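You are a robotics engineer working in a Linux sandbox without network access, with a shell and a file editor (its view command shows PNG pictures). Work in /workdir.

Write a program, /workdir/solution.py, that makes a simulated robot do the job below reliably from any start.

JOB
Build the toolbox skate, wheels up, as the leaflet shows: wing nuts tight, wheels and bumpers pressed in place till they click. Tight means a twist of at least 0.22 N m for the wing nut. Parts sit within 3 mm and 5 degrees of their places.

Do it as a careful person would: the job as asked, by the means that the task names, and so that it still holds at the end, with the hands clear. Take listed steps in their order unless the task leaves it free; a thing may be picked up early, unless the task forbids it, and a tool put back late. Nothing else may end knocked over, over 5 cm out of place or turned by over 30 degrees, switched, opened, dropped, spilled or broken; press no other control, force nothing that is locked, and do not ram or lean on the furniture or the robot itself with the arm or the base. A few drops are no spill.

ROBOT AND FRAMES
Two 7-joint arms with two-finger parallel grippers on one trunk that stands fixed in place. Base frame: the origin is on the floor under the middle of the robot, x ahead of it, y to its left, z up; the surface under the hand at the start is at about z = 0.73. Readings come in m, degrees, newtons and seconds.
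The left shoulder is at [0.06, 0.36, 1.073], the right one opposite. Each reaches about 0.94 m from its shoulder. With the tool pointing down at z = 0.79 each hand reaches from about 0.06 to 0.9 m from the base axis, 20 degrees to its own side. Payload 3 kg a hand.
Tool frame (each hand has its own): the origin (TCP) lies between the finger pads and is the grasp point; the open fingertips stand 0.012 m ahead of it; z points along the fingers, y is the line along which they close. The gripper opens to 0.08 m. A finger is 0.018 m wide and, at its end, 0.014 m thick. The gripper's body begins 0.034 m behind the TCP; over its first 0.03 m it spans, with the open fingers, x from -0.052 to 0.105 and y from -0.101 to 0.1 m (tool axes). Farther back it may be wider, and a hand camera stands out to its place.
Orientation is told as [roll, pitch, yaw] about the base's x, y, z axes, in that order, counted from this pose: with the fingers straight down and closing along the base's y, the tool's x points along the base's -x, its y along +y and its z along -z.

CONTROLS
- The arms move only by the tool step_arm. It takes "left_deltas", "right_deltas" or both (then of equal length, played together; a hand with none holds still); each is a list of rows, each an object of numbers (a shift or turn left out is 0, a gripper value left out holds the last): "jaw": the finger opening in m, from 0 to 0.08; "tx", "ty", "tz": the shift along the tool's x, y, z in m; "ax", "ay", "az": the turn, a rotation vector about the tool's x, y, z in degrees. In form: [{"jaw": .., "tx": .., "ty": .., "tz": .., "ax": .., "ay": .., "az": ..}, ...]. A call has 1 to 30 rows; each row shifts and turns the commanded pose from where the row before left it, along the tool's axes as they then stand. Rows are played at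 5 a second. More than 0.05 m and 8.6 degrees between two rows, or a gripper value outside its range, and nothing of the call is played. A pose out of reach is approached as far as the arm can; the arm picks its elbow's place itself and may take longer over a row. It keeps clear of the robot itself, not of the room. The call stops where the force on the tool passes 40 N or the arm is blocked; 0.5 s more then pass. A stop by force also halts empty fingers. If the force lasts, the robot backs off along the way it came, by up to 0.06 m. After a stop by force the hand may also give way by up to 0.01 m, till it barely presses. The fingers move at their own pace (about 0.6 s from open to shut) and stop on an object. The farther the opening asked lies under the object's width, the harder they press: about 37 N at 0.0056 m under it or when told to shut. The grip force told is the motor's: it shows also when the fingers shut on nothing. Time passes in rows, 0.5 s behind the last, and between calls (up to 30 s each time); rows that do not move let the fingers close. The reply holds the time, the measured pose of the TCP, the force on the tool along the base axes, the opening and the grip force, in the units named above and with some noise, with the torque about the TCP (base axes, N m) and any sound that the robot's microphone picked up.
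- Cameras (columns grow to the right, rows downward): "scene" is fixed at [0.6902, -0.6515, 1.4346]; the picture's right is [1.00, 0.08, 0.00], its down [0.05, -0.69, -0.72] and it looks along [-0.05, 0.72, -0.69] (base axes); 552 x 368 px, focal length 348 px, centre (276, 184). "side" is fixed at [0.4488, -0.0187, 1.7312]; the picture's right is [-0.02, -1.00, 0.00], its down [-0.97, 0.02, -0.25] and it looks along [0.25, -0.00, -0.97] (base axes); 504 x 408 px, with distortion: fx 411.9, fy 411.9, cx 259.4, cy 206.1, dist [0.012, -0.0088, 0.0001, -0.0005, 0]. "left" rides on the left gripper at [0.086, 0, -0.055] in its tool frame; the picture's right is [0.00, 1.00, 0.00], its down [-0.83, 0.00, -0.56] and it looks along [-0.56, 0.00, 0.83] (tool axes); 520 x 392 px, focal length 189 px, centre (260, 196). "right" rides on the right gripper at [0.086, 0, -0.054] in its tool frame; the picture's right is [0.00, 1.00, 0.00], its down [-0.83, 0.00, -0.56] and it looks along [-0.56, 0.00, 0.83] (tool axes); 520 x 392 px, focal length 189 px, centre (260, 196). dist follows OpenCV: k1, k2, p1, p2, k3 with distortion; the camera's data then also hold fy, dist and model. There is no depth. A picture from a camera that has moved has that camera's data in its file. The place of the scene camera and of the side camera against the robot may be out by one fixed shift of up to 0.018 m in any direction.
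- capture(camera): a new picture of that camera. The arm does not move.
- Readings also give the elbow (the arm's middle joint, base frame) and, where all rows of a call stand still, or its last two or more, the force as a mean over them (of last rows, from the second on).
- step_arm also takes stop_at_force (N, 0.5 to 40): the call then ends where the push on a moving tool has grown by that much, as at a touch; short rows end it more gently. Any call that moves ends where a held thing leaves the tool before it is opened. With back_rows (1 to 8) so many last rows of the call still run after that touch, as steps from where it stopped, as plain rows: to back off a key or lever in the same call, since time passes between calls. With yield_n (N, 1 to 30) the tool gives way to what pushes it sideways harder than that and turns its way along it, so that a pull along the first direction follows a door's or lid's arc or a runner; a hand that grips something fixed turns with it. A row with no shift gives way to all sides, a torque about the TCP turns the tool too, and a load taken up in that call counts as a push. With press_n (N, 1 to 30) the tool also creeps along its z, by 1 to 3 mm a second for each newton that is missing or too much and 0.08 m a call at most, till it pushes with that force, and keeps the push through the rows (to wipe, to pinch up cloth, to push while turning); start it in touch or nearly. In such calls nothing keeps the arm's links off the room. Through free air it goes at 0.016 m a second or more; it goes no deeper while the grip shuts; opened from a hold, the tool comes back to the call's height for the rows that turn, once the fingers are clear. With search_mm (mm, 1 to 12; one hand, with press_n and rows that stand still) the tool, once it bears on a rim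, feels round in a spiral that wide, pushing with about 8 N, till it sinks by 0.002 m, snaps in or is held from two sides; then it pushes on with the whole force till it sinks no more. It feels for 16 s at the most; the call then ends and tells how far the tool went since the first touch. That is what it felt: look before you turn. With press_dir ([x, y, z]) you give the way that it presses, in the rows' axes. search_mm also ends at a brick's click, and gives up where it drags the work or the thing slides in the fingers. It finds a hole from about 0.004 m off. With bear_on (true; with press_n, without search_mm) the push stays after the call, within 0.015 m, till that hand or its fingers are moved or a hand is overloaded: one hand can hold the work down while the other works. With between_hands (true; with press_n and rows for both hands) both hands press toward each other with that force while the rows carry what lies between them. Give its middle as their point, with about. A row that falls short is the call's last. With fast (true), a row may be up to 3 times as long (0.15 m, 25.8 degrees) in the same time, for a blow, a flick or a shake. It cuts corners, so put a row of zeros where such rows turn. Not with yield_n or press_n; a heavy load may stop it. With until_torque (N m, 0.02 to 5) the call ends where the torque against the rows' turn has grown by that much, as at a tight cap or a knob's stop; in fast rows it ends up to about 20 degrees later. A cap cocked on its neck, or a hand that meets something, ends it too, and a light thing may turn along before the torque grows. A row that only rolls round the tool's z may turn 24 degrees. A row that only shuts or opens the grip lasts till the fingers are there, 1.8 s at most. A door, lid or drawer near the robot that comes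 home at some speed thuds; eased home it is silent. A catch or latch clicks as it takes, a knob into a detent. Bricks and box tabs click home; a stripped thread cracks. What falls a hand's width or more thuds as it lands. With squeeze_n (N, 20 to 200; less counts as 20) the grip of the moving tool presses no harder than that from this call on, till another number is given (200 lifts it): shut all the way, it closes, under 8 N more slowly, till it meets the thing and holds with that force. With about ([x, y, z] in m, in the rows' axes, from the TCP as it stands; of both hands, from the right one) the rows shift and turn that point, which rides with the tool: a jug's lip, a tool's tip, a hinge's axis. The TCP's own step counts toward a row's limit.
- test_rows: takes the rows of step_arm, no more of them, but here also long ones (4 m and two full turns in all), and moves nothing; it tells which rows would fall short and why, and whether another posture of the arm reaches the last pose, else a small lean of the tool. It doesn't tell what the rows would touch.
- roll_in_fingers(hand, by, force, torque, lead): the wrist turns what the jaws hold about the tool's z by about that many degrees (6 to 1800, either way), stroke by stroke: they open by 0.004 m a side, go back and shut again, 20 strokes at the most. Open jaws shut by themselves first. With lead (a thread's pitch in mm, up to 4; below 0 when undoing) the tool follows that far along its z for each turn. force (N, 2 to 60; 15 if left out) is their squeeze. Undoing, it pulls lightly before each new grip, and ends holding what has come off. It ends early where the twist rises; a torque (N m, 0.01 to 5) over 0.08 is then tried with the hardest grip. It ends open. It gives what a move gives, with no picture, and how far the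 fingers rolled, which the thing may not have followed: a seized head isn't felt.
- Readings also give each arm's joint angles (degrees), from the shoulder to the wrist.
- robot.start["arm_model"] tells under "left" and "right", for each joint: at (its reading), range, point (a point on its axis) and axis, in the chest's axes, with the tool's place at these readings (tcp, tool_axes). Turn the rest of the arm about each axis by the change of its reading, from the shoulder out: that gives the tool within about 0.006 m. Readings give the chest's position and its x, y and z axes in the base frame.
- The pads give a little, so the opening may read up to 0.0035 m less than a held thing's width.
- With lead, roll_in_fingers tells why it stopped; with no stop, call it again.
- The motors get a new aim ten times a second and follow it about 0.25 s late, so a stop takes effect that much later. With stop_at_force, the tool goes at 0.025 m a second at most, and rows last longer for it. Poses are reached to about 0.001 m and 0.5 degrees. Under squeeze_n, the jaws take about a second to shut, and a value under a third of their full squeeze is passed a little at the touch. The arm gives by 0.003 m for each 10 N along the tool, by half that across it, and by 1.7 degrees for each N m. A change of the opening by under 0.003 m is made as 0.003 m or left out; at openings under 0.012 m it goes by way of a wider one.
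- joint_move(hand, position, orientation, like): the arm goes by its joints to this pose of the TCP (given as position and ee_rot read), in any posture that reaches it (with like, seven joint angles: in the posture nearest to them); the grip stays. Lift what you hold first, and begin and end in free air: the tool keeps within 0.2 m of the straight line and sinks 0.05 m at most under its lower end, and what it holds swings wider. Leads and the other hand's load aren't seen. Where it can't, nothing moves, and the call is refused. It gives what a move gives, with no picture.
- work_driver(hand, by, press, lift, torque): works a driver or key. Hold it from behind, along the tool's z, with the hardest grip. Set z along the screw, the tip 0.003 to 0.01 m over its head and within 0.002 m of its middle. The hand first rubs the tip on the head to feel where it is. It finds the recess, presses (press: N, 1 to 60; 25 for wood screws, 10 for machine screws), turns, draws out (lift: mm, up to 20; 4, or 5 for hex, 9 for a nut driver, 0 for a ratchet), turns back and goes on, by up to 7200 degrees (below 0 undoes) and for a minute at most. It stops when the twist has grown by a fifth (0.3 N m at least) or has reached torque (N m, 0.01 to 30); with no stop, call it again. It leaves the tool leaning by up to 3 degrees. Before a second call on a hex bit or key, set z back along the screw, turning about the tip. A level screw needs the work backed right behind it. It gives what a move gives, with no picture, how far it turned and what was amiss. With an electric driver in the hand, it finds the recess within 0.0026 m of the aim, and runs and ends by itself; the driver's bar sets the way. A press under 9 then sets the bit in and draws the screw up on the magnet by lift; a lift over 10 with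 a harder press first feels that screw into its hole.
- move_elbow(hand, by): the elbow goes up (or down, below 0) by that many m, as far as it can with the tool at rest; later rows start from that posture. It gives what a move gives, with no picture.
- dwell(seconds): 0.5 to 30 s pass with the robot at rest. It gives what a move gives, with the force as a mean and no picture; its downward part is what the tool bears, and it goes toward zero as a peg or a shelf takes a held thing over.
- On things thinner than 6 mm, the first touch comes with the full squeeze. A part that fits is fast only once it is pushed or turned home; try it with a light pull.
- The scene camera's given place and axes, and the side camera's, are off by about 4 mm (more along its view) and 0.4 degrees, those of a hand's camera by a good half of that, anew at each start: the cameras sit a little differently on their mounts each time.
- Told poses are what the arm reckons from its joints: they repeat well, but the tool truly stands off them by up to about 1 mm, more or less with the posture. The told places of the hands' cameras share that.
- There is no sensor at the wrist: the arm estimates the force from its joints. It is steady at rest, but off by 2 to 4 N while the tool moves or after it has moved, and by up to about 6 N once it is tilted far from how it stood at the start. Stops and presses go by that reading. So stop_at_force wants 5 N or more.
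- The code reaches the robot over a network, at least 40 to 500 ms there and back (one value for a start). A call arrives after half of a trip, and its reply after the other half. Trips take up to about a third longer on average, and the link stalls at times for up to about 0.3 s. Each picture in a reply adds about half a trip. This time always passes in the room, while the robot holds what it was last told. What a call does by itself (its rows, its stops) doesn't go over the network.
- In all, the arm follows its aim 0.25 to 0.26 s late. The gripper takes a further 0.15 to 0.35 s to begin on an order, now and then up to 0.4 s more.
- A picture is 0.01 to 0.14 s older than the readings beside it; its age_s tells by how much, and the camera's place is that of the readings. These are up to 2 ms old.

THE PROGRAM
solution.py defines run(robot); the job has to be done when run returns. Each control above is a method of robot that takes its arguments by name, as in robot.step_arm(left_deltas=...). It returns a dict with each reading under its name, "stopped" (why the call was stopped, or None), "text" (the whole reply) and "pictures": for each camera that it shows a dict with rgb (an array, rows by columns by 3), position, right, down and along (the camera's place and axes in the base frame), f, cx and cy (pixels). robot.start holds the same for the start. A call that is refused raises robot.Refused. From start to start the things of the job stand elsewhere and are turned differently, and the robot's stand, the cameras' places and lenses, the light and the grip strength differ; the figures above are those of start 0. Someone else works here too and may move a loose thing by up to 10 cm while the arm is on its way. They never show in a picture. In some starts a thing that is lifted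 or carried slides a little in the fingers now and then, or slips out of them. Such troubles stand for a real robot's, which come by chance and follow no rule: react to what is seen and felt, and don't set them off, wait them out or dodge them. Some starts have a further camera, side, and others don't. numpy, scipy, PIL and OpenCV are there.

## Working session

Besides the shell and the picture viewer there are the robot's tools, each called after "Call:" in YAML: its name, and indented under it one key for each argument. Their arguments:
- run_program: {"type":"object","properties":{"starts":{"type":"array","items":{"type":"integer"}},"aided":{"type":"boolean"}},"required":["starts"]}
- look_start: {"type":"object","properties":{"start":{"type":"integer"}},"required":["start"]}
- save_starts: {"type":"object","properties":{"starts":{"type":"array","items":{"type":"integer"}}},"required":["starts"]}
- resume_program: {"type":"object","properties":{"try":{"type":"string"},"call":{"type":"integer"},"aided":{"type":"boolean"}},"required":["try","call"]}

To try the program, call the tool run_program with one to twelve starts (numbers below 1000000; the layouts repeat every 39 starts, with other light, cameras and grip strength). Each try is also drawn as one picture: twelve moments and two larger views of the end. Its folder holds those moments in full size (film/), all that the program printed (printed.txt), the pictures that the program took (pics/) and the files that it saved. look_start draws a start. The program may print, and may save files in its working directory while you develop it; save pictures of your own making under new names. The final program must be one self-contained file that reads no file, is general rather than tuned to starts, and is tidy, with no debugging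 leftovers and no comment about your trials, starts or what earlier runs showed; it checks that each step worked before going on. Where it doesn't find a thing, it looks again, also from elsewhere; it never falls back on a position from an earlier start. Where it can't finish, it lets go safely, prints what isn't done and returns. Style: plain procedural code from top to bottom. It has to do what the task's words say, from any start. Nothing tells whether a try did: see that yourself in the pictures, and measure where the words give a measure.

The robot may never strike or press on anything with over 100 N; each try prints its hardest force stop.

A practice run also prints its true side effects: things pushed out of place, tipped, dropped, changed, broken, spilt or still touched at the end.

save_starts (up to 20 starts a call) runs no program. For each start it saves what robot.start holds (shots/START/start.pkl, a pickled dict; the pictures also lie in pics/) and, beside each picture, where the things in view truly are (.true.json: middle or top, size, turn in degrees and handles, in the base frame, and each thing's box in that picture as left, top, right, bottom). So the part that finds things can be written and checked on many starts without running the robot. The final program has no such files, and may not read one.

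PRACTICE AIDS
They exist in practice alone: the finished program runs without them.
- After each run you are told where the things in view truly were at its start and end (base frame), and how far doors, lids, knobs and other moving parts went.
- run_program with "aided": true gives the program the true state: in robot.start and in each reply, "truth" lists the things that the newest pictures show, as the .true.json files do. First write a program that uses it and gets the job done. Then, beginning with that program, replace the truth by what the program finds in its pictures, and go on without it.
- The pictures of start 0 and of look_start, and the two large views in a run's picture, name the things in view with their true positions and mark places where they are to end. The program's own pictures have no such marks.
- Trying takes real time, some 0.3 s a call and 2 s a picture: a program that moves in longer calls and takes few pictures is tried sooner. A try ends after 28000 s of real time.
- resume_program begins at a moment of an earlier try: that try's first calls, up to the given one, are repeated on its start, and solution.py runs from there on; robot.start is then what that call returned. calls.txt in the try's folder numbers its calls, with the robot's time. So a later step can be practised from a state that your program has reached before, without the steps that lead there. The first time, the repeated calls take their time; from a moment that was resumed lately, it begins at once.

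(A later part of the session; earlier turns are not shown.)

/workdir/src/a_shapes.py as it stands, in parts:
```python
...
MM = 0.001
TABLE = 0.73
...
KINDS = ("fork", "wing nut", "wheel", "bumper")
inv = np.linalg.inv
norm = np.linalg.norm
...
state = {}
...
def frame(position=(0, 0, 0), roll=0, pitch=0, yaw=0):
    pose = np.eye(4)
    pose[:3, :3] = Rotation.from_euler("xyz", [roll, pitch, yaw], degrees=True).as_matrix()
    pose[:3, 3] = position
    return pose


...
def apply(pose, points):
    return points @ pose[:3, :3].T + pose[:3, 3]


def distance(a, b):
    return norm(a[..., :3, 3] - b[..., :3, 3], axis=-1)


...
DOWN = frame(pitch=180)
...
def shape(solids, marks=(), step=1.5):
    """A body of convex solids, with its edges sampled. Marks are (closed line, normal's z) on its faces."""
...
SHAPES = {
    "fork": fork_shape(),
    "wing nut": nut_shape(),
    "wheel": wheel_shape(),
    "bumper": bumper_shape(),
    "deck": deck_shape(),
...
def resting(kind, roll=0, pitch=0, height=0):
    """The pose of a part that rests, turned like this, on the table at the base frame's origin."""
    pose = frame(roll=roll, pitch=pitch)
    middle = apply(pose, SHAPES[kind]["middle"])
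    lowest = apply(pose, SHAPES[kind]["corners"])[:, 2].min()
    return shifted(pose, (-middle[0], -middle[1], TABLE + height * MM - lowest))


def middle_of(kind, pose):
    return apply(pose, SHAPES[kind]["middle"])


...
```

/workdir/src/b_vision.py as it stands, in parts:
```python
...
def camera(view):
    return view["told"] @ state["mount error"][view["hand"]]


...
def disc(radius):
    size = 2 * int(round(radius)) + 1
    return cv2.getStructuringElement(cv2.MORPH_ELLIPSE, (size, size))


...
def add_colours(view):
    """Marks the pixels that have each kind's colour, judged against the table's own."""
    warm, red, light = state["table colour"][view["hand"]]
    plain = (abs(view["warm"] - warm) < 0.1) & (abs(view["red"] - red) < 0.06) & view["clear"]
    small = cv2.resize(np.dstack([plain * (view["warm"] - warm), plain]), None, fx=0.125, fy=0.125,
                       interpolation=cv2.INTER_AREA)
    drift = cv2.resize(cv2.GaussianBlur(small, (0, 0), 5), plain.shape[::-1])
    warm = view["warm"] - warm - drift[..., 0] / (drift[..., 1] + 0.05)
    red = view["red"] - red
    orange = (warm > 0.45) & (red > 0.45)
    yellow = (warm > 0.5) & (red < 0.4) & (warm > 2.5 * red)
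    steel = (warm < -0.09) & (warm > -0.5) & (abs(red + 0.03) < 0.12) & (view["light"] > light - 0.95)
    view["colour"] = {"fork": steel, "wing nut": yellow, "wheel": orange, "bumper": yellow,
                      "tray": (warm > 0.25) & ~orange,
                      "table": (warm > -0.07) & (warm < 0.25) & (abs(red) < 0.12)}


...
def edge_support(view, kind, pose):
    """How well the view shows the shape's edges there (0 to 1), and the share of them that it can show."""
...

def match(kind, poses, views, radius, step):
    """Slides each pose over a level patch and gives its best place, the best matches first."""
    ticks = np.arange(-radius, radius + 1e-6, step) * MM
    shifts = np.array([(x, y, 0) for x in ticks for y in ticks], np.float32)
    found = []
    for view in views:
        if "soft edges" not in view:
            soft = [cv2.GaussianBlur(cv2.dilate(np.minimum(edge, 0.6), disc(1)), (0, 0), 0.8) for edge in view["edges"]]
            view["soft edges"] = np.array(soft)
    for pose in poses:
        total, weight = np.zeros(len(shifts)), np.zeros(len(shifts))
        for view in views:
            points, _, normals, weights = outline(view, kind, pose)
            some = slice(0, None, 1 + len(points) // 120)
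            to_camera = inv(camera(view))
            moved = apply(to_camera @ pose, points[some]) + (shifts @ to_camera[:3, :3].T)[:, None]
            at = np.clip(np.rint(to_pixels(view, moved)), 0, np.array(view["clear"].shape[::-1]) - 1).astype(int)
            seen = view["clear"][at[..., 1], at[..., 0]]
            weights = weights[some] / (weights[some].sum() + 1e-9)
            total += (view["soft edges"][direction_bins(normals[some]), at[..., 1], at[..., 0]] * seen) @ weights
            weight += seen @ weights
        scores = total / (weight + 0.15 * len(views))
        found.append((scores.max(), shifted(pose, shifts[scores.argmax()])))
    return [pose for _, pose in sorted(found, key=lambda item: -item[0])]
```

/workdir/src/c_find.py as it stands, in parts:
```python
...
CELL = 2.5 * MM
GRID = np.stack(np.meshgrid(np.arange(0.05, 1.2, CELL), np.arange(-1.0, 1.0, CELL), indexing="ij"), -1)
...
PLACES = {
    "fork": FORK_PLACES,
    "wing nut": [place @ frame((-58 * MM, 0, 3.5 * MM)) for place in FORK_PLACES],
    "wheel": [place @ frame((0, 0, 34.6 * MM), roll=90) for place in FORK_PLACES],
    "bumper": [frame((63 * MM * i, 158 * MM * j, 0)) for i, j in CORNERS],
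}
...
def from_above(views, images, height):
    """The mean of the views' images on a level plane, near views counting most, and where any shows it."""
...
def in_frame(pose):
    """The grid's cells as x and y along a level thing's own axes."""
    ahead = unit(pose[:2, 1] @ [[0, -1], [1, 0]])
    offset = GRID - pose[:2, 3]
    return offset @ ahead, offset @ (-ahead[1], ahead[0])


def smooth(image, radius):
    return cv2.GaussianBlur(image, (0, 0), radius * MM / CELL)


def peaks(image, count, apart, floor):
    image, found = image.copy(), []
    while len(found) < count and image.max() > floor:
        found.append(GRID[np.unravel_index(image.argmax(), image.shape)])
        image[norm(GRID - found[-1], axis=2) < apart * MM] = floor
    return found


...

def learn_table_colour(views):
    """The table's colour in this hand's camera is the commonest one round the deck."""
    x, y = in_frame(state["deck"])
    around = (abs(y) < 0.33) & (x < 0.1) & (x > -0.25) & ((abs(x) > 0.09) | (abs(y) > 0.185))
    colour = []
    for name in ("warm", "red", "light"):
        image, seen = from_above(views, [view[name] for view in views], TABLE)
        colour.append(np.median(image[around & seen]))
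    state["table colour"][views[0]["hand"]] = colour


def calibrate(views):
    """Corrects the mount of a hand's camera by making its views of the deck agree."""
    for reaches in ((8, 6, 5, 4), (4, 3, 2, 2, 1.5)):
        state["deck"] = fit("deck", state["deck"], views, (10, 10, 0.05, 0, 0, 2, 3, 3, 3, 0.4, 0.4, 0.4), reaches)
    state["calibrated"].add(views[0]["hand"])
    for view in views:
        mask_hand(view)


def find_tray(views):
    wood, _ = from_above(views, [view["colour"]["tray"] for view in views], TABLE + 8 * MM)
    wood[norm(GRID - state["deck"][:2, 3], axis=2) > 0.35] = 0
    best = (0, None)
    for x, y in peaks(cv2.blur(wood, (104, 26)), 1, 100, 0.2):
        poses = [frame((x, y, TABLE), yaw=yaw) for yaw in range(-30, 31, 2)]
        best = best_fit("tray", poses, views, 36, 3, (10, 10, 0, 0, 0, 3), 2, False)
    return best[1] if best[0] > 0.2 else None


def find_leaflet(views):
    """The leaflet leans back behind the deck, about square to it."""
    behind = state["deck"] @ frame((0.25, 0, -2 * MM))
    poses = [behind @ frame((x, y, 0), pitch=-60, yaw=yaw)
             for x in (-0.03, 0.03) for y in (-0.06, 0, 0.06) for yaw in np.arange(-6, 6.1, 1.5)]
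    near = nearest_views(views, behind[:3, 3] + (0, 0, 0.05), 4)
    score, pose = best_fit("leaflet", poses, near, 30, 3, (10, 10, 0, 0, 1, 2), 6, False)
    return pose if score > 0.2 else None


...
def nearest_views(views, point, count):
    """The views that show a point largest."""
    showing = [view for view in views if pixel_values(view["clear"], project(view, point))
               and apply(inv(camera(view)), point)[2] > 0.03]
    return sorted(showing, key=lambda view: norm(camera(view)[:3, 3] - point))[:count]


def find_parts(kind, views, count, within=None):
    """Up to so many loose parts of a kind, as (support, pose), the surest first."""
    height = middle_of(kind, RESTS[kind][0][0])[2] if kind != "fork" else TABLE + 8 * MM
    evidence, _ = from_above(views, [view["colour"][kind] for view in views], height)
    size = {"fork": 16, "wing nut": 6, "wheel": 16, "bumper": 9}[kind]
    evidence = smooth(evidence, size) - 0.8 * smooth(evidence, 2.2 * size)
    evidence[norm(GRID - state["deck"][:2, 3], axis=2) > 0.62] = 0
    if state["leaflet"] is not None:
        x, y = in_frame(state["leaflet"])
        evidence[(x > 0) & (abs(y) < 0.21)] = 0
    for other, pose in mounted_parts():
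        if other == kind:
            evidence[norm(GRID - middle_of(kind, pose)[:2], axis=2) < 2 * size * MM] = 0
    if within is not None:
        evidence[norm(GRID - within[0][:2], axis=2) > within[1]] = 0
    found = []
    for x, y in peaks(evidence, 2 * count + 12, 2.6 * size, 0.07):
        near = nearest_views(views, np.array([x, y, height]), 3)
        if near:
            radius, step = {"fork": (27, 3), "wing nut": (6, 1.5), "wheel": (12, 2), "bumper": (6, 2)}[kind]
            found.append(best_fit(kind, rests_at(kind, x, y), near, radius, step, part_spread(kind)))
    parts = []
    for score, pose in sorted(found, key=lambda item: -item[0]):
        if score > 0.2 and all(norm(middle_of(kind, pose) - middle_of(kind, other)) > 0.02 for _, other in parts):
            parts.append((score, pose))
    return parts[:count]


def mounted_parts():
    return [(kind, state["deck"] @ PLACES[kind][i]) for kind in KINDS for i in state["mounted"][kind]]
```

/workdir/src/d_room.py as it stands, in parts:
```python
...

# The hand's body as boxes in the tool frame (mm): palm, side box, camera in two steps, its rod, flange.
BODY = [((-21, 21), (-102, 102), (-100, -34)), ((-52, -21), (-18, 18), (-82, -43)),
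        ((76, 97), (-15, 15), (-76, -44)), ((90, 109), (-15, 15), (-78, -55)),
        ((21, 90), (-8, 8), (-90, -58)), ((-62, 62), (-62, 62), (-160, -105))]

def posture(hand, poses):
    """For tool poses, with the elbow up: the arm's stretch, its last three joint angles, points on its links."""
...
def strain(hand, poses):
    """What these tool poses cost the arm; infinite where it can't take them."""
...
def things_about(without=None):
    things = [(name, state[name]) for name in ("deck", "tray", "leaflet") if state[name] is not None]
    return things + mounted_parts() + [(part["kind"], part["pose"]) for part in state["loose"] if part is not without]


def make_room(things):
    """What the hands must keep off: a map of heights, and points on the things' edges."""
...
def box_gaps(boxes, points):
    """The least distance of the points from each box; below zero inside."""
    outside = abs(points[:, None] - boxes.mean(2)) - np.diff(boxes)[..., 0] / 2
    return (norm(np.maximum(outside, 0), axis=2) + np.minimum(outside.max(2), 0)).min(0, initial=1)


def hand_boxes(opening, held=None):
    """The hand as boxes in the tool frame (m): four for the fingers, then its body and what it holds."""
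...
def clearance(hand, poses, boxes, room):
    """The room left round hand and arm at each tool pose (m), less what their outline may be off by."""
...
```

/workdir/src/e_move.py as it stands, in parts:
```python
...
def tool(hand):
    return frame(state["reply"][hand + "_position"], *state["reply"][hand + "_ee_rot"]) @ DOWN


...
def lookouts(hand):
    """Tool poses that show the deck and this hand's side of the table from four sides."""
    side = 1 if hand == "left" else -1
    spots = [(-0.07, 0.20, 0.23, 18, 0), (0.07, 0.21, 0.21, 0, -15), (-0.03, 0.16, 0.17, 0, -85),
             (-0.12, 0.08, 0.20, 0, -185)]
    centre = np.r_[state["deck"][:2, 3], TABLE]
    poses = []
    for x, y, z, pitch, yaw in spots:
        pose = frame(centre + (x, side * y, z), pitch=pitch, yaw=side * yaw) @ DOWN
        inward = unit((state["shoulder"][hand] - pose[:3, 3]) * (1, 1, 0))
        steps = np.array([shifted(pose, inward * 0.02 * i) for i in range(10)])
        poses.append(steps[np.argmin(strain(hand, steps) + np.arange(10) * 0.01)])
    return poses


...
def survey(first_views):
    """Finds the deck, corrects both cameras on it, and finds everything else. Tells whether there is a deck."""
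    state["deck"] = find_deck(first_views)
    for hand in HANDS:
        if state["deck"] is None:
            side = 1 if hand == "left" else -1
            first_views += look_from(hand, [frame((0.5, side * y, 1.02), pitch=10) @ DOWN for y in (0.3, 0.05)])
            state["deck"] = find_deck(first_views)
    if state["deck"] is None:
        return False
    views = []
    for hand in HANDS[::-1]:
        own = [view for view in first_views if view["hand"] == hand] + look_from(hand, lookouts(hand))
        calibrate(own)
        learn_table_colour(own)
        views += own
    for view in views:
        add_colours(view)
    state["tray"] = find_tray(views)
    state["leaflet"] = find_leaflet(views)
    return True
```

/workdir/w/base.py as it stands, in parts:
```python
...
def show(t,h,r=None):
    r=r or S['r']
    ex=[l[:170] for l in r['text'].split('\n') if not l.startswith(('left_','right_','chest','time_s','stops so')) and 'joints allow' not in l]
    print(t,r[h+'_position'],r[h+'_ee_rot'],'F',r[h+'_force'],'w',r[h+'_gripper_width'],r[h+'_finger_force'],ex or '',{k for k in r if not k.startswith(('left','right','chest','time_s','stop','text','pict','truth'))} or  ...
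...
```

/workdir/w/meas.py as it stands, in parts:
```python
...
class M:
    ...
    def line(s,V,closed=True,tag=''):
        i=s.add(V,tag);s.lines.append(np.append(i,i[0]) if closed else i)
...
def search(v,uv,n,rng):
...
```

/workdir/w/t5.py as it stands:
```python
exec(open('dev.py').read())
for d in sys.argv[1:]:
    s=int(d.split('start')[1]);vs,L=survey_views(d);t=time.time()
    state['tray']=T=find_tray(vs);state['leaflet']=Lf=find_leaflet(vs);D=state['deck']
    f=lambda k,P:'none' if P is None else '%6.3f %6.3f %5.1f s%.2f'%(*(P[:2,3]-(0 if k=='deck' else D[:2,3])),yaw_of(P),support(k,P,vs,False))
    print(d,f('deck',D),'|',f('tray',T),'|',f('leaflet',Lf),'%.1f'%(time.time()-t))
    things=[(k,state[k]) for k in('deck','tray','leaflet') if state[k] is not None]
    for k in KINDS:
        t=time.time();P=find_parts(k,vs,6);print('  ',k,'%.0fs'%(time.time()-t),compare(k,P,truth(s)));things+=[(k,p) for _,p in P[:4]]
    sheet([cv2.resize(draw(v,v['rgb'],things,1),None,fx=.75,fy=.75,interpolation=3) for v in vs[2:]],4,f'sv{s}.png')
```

```bash
cd /workdir/src; cat > ../w/sub.py <<'E'
def sub(f,a,b,n=1):
    f='/workdir/src/'+f;s=open(f).read();assert s.count(a)>=1,(f,a);assert n!=1 or s.count(a)==1,('many',f,a);open(f,'w').write(s.replace(a,b))
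def fn(f,name,new):
    import re
    f='/workdir/src/'+f;s=open(f).read();i=s.index('def '+name+'(');m=re.search(r'\n\n\n(?=\S)',s[i:]);j=i+m.start() if m else len(s.rstrip('\n'))
    open(f,'w').write(s[:i]+new.strip('\n')+s[j:])
E
PYTHONPATH=../w python3 - <<'E'
from sub import *
sub('b_vision.py','''    plain = (abs(view["warm"] - warm) < 0.1) & (abs(view["red"] - red) < 0.06) & view["clear"]''','''    plain = (abs(view["warm"] - warm - 0.025) < 0.08) & (abs(view["red"] - red) < 0.06) & view["clear"]''')
sub('b_vision.py','''    warm, red, light = state["table colour"][view["hand"]]''','''    warm, red, deck_light = state["table colour"][view["hand"]]''')
sub('b_vision.py','''(warm < -0.09) & (warm > -0.5) & (abs(red + 0.03) < 0.12) & (view["light"] > light - 0.95)''','''(warm < -0.08) & (warm > -0.5) & (abs(red + 0.03) < 0.12) & (view["light"] > deck_light + 0.2)''')
sub('b_vision.py','''def match(kind, poses, views, radius, step):
    """Slides each pose over a level patch and gives its best place, the best matches first."""
    ticks = np.arange(-radius, radius + 1e-6, step) * MM
    shifts = np.array([(x, y, 0) for x in ticks for y in ticks], np.float32)
''','''def match(kind, poses, views, radius, step, plane=np.eye(3)[:2]):
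    """Slides each pose over a patch of a plane and gives its best place, the best matches first."""
    ticks = np.arange(-radius, radius + 1e-6, step) * MM
    shifts = np.array([(x, y) for x in ticks for y in ticks]) @ plane
''')
fn('c_find.py','learn_table_colour','''
def learn_table_colour(views):
    """Notes the table's colour round the deck, and the deck's brightness, in this hand's camera."""
    x, y = in_frame(state["deck"])
    on_deck = (abs(x) < 0.07) & (abs(y) < 0.16)
    around = (abs(y) < 0.33) & (x < 0.1) & (x > -0.25) & ((abs(x) > 0.09) | (abs(y) > 0.185))
    colour = []
    for name, where in (("warm", around), ("red", around), ("light", on_deck)):
        image, seen = from_above(views, [view[name] for view in views], TABLE)
        colour.append(np.median(image[where & seen]))
    state["table colour"][views[0]["hand"]] = colour


def map_table(views):
    """Notes which cells show bare table, and how far the table goes."""
    bare, _ = from_above(views, [view["colour"]["table"] for view in views], TABLE)
    bare = (bare > 0.4) & (abs(GRID - state["deck"][:2, 3] + (0.05, 0)) < (0.42, 0.75)).all(2)
    _, labels, sizes, _ = cv2.connectedComponentsWithStats(cv2.erode(bare.astype(np.uint8), disc(3)))
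    cells = np.argwhere(labels == 1 + sizes[1:, cv2.CC_STAT_AREA].argmax())[:, ::-1].astype(np.int32)
    state["table"] = cv2.fillConvexPoly(np.zeros(bare.shape, np.uint8), cv2.convexHull(cells), 1) > 0
    state["bare"] = bare


def map_clutter():
    """Whatever lies on the table besides the things of the job."""
    state["clutter"] = np.zeros(GRID.shape[:2], bool)
    known = (make_room(things_about())["heights"] > TABLE + 1 * MM).astype(np.uint8)
    other = state["table"] & ~state["bare"] & (cv2.dilate(known, disc(12)) == 0)
    state["clutter"] = cv2.dilate(cv2.morphologyEx(other.astype(np.uint8), cv2.MORPH_OPEN, disc(1)), disc(2)) > 0
''')
sub('c_find.py','''    near = nearest_views(views, behind[:3, 3] + (0, 0, 0.05), 4)
''','''    near = sorted(views, key=lambda view: -edge_support(view, "leaflet", behind @ frame(pitch=-60))[1])[:4]
''')
sub('c_find.py','''    evidence[norm(GRID - state["deck"][:2, 3], axis=2) > 0.62] = 0
''','''    evidence[~state["table"] | (norm(GRID - state["deck"][:2, 3], axis=2) > 0.62)] = 0
''')
sub('c_find.py','''    evidence = smooth(evidence, size) - 0.8 * smooth(evidence, 2.2 * size)
''','''    evidence *= state["table"]
    evidence = smooth(evidence, size) - 0.8 * smooth(evidence, 2.2 * size)
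''')
sub('c_find.py','2.6 * size, 0.07)','2.6 * size, 0.04)')
sub('d_room.py','''        ((76, 97), (-15, 15), (-76, -44)), ((90, 109), (-15, 15), (-78, -55)),
        ((21, 90), (-8, 8), (-90, -58)),''','''        ((74, 91), (-15, 15), (-76, -44)), ((91, 100), (-15, 15), (-78, -52)), ((100, 109), (-15, 15), (-78, -61)),
        ((21, 90), (-8, 8), (-90, -58)),''')
sub('d_room.py','camera in two steps','camera in three steps')
sub('e_move.py','(0.07, 0.21, 0.21, 0, -15)','(0.12, 0.2, 0.19, -14, -10)')
sub('e_move.py','''    state["tray"] = find_tray(views)
    state["leaflet"] = find_leaflet(views)
''','''    map_table(views)
    state["tray"] = find_tray(views)
    state["leaflet"] = find_leaflet(views)
    for kind in ("fork", "wheel", "bumper", "wing nut"):
        list_parts(kind, views)
    map_clutter()
''')
sub('c_find.py','''def mounted_parts():''','''def list_parts(kind, views):
    """Replaces what is known of a kind's loose parts by what the views show."""
    state["loose"] = [part for part in state["loose"] if part["kind"] != kind]
    wanted = 4 - len(state["mounted"][kind]) - bool(state["held"] and state["held"]["kind"] == kind)
    others = [middle_of(part["kind"], part["pose"]) for part in state["loose"]]
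    found = [(score, pose) for score, pose in find_parts(kind, views, 8)
             if all(norm(middle_of(kind, pose) - other) > 0.018 for other in others)]
    state["loose"] += [dict(kind=kind, pose=pose, score=score, failures=0) for score, pose in found[:wanted]]


def mounted_parts():''')
E
cat > f_plan.py <<'E'


# ---------------------------------------------------------------- choosing grips

def grip(centre, width, tilt, closing=0, back=0, mounts=True):
    """The tool's pose on a part: closing along its y, or turned from there, and tilted about that line."""
    pose = frame(np.array(centre) * MM, pitch=tilt, yaw=closing) @ DOWN @ frame((0, 0, -back * MM))
    return dict(pose=pose, width=width * MM, mounts=mounts)


def low_grip(width, tilt, closing=0, mounts=True):
    """A grip with the fingertips just over the part's foot."""
    lowest = 12 * np.cos(np.radians(tilt)) + 9 * abs(np.sin(np.radians(tilt)))
    return grip((0, 0, lowest + 2.5), width, tilt, closing, mounts=mounts)


TILTS = (0, 8, -8, 16, -16, 24, -24, 32, -32, 40, -40, 48, -48)
GRIPS = {
    "fork": [grip((0, 0, 20), 36, tilt, closing, 4, abs(tilt) < 35) for closing in (0, 180) for tilt in TILTS]
    + [grip((0, 16.4 * side, 20), 36, tilt, closing, 4, False) for side in (1, -1) for closing in (90, -90)
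       for tilt in TILTS if tilt * closing * side >= 0],
    "wing nut": [low_grip(17, tilt, 0, tilt == 0) for tilt in TILTS] + [low_grip(35, tilt, 90, False) for tilt in TILTS],
    "wheel": [grip((-22.5, 0, 0), 23, -90, 0) | dict(pose=frame((22.5 * MM, 0, 0), roll=90, yaw=-90))]
    + [grip((0, 0, 0), 50, tilt, 0, 3) for tilt in (0, 12, -12, 22, -22, 32, -32, 42, -42, 48, -48, 53, -53, 58, -58,
                                                      70, -70, 80, -80, 90)],
    "bumper": [low_grip(34, tilt, 0, abs(tilt) < 35) for tilt in TILTS],
}

# The turns under which a part looks the same.
SPINS = np.array([frame(yaw=yaw) for yaw in range(0, 360, 15)])
SYMMETRIES = {"fork": SPINS[:1], "wing nut": SPINS[::12], "bumper": SPINS,
              "wheel": np.vstack([SPINS, frame(roll=180) @ SPINS])}


def squared(kind, pose):
    """The same part with its frame chosen, and small errors removed, so that the jaws can close level."""
    if kind not in ("wheel", "bumper"):
        return pose
    axis = pose[:3, 2] * (np.sign(pose[2, 2] + 1e-9) if kind == "wheel" else 1)
    tilt = np.degrees(np.arccos(np.clip(axis[2], -1, 1)))
    tilt = next((level for level in (0, 90, 180) if abs(tilt - level) < 5), tilt)
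    return frame(pose[:3, 3], pitch=tilt, yaw=np.degrees(np.arctan2(axis[1], axis[0])) if tilt % 180 else 0)


def grip_options(hand, kind, pose, room, among=None, mounting=False):
    """For each grip that the hand can have on a part at this pose: (cost, tool pose, jaw opening)."""
    turned = pose @ (SPINS if mounting and kind == "wing nut" else SYMMETRIES[kind])
    spin_now = state["reply"][hand + "_joint angles"][6]
    options = {}
    for number, choice in enumerate(GRIPS[kind]):
        if (among is not None and number not in among) or (mounting and not choice["mounts"]):
            continue
        poses = turned @ choice["pose"]
        poses = poses[(poses[:, 2, 2] < -0.5) & (abs(poses[:, 2, 1]) < 0.21)]
        if not len(poses):
            continue
        tilt, spin = np.degrees(np.arccos(np.clip(-poses[:, 2, 2], -1, 1))), posture(hand, poses)[3]
        costs = strain(hand, poses) + tilt / (20 if mounting else 30) + 8 * abs(poses[:, 2, 1]) + abs(spin - spin_now) / 400
        if mounting and kind == "wing nut":
            costs += strain(hand, poses @ frame(yaw=215)) + np.where(spin_after(hand, spin, 225), 0, np.inf)
        for i in np.argsort(costs):
            if costs[i] >= options.get(number, (np.inf,))[0]:
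                break
            for spare, extra in ((12 * MM, 0), (7 * MM, 0.7)):
                gap = clearance(hand, poses[i:i + 1], hand_boxes(choice["width"] + spare), room)[0]
                cost = costs[i] + extra + max(5 * MM - gap, 0) / (2.5 * MM)
                if gap > 0.5 * MM and cost < options.get(number, (np.inf,))[0]:
                    options[number] = (cost, poses[i], choice["width"] + spare)
                if gap > 3 * MM or gap < -3 * MM:
                    break
    return options


def spin_after(hand, spin, turn):
    """Whether the last joint can go on from there by a clockwise turn of the tool."""
    low, high = state["spin range"][hand]
    spin = spin - turn * state["spin sense"][hand]
    return (spin > low) & (spin < high)


def free_spots(kind, without):
    """Places on the bare table, the roomiest and handiest first."""
    taken = make_room(things_about(without))["heights"] > TABLE + 1 * MM
    free = cv2.distanceTransform((state["table"] & ~taken).astype(np.uint8), cv2.DIST_L2, 5) * CELL
    handy = norm((GRID - (state["deck"][0, 3] - 0.16, state["deck"][1, 3] / 2)) * (1, 0.6), axis=2)
    merit = (1 + np.minimum(free, 0.11) - 0.25 * handy) * (free > (0.07 if kind == "fork" else 0.05))
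    return peaks(merit, 14, 55, 0.5)


def set_downs(kind):
    """The ways to set a part down, the most useful first."""
    if kind == "wheel":
        return [(resting(kind, pitch=90), range(0, 180, 30)), (resting(kind), [0])]
    return [(resting(kind), {"fork": range(0, 360, 45), "wing nut": range(0, 180, 45), "bumper": [0]}[kind])]


def plan_set_down(part, hand, takes, mounts):
    """Where to set a part down with one of the grips in takes, so that it is best taken again."""
    kind = part["kind"]
    room = make_room(things_about(part))
    spots = free_spots(kind, part)
    best = None
    for rank, (rest, yaws) in enumerate(set_downs(kind)):
        for order, (x, y) in enumerate(spots):
            if best and best["cost"] < 20 * rank + 0.25 * order + 3:
                break
            for yaw in yaws:
                pose = frame((x, y, 0), yaw=yaw) @ rest
                puts = grip_options(hand, kind, pose, room, takes)
                if not puts:
                    continue
                number = min(puts, key=lambda n: puts[n][0] + takes[n][0])
                cost = 20 * rank + 0.25 * order + puts[number][0] + takes[number][0]
                if best and cost > best["cost"]:
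                    continue
                cost += onward_cost(kind, pose, room, mounts) if rank == 0 else upending_cost(kind, pose, room)
                if not best or cost < best["cost"]:
                    best = dict(cost=cost, part=part, hand=hand, grip=number, take=takes[number], put=puts[number],
                                place=None)
    return best


def onward_cost(kind, pose, room, mounts):
    """What it costs to take a part from here and mount it."""
    costs = [15]
    for hand in HANDS:
        places = [options for (own, _), options in mounts.items() if own == hand]
        takes = grip_options(hand, kind, pose, room, {number for options in places for number in options})
        costs += [takes[n][0] + options[n][0] for options in places for n in options if n in takes]
    return min(costs)


def upending_cost(kind, pose, room):
    """What it costs to take a part from here with a grip tilted enough to turn it over."""
    steep = [n for n, choice in enumerate(GRIPS[kind]) if 0.55 < abs(choice["pose"][2, 2]) < 0.65]
    return min([15] + [option[0] for hand in HANDS for option in grip_options(hand, kind, pose, room, steep).values()])


def mount_options(kind):
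    room = make_room(things_about())
    return {(hand, place): grip_options(hand, kind, state["deck"] @ PLACES[kind][place], room, mounting=True)
            for hand in HANDS for place in range(4) if place not in state["mounted"][kind]}


def plan_next(kind):
    """The best next errand for a kind: a part straight to a place, or else to a better spot on the table."""
    mounts = mount_options(kind)
    direct, indirect = [], []
    for part in state["loose"]:
        if part["kind"] != kind:
            continue
        room = make_room(things_about(part))
        doubt = 3 * part["failures"] + 20 * max(0.45 - part["score"], 0)
        for hand in HANDS:
            takes = grip_options(hand, kind, squared(kind, part["pose"]), room)
            idle = 0.5 * (distance(tool(hand), state["rest"][hand]) < 0.05)
            if takes:
                indirect.append((min(option[0] for option in takes.values()) + doubt + idle, part, hand, takes))
            for (own, place), puts in mounts.items():
                sole = not mounts[HANDS[hand == "left"], place]
                direct += [dict(cost=takes[n][0] + puts[n][0] + doubt + idle - 1.5 * sole, part=part, hand=hand, grip=n,
                                take=takes[n], put=puts[n], place=place) for n in puts if own == hand and n in takes]
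    plans = sorted(direct, key=lambda plan: plan["cost"])[:1]
    for least, part, hand, takes in sorted(indirect, key=lambda item: item[0])[:3]:
        if not plans or plans[0]["cost"] > least + 5:
            plan = plan_set_down(part, hand, takes, mounts)
            if plan:
                plan["cost"] += least - min(option[0] for option in takes.values()) + 3
                plans = sorted(plans + [plan], key=lambda plan: plan["cost"])
    return plans[0] if plans else None
E
sed -i 's/\[grip((-22.5, 0, 0), 23, -90, 0) | dict(pose=frame((22.5 \* MM, 0, 0), roll=90, yaw=-90))\]/[dict(pose=frame((22.5 * MM, 0, 0), roll=90, yaw=-90), width=23 * MM, mounts=True)]/' f_plan.py
cd ../w; cat > t7.py <<'E'
exec(open('dev.py').read())
print(GRIPS['wheel'][0]['pose'].round(3))
for k in KINDS:
    bad=[]
    for n,g in enumerate(GRIPS[k]):
        gaps=box_gaps(hand_boxes(g['width']+.002),apply(inv(g['pose']),SHAPES[k]['samples'][:,:3]))
        if gaps[:4].min()<-.0005 or gaps[4:].min()<.003: bad.append((n,round(gaps[:4].min()*1000,1),round(gaps[4:].min()*1000,1)))
    print(k,len(GRIPS[k]),[tuple(map(float,b)) for b in bad])
E
python3 t7.py; sed -i 's/    state\[.tray.\]=T=find_tray/    map_table(vs);&/' t5.py; sed -i 's/map_table(vs);    /map_table(vs);/' t5.py;  python3 t5.py 009_start3 009_start5 > o0 2>&1 & python3 t5.py 009_start21 009_start31 > o1 2>&1; wait; cat o0 o1 | grep -E "start|fork|rror"
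```

```text
[[ 0.     0.    -1.     0.022]
 [-1.     0.    -0.     0.   ]
 [ 0.     1.     0.     0.   ]
 [ 0.     0.     0.     1.   ]]
fork 54 []
wing nut 26 []
wheel 21 []
bumper 13 []
009_start3  0.695 -0.009   0.1 s0.76 |  0.160  0.015 -10.1 s0.71 |  0.237 -0.031  -0.6 s0.66 2.1
   fork 7s 0.74(-1 1 1 0°) 0.73(-0 2 1 0°) 0.55(-0 -0 1 1°) 0.38(2 2 1 1°) 0.21[x 0.29 0.09] 0.21[x 0.32 0.11]
009_start5  0.594  0.040   0.1 s0.74 |  0.142  0.005   0.9 s0.62 |  0.222  0.009  -3.5 s0.83 2.4
   fork 9s 0.78(-0 0 1 1°) 0.69(-1 0 1 -1°) 0.63(-2 -1 1 1°) 0.63(0 1 1 -0°) 0.30[x 0.82 0.41] 0.23[x 0.22 -0.46]
009_start21  0.595 -0.160   0.0 s0.89 |  0.148  0.025  -8.4 s0.81 |  0.238  0.000   3.1 s0.84 2.1
   fork 8s 0.78(0 -0 0 0°) 0.74(-0 0 1 0°) 0.59(1 0 1 0°) 0.49(1 1 1 -0°) 0.27[x 0.42 0.05] 0.26[x 0.22 -0.52]
009_start31  0.646  0.040   0.2 s0.85 |  0.164  0.077 -11.9 s0.79 |  0.241  0.015  -0.8 s0.75 2.3
   fork 10s 0.66(-0 1 1 -0°) 0.64(-1 2 1 0°) 0.62(0 -1 1 -1°) 0.47(0 2 1 0°) 0.24[x 0.27 0.29] 0.22[x 0.27 0.14]
```

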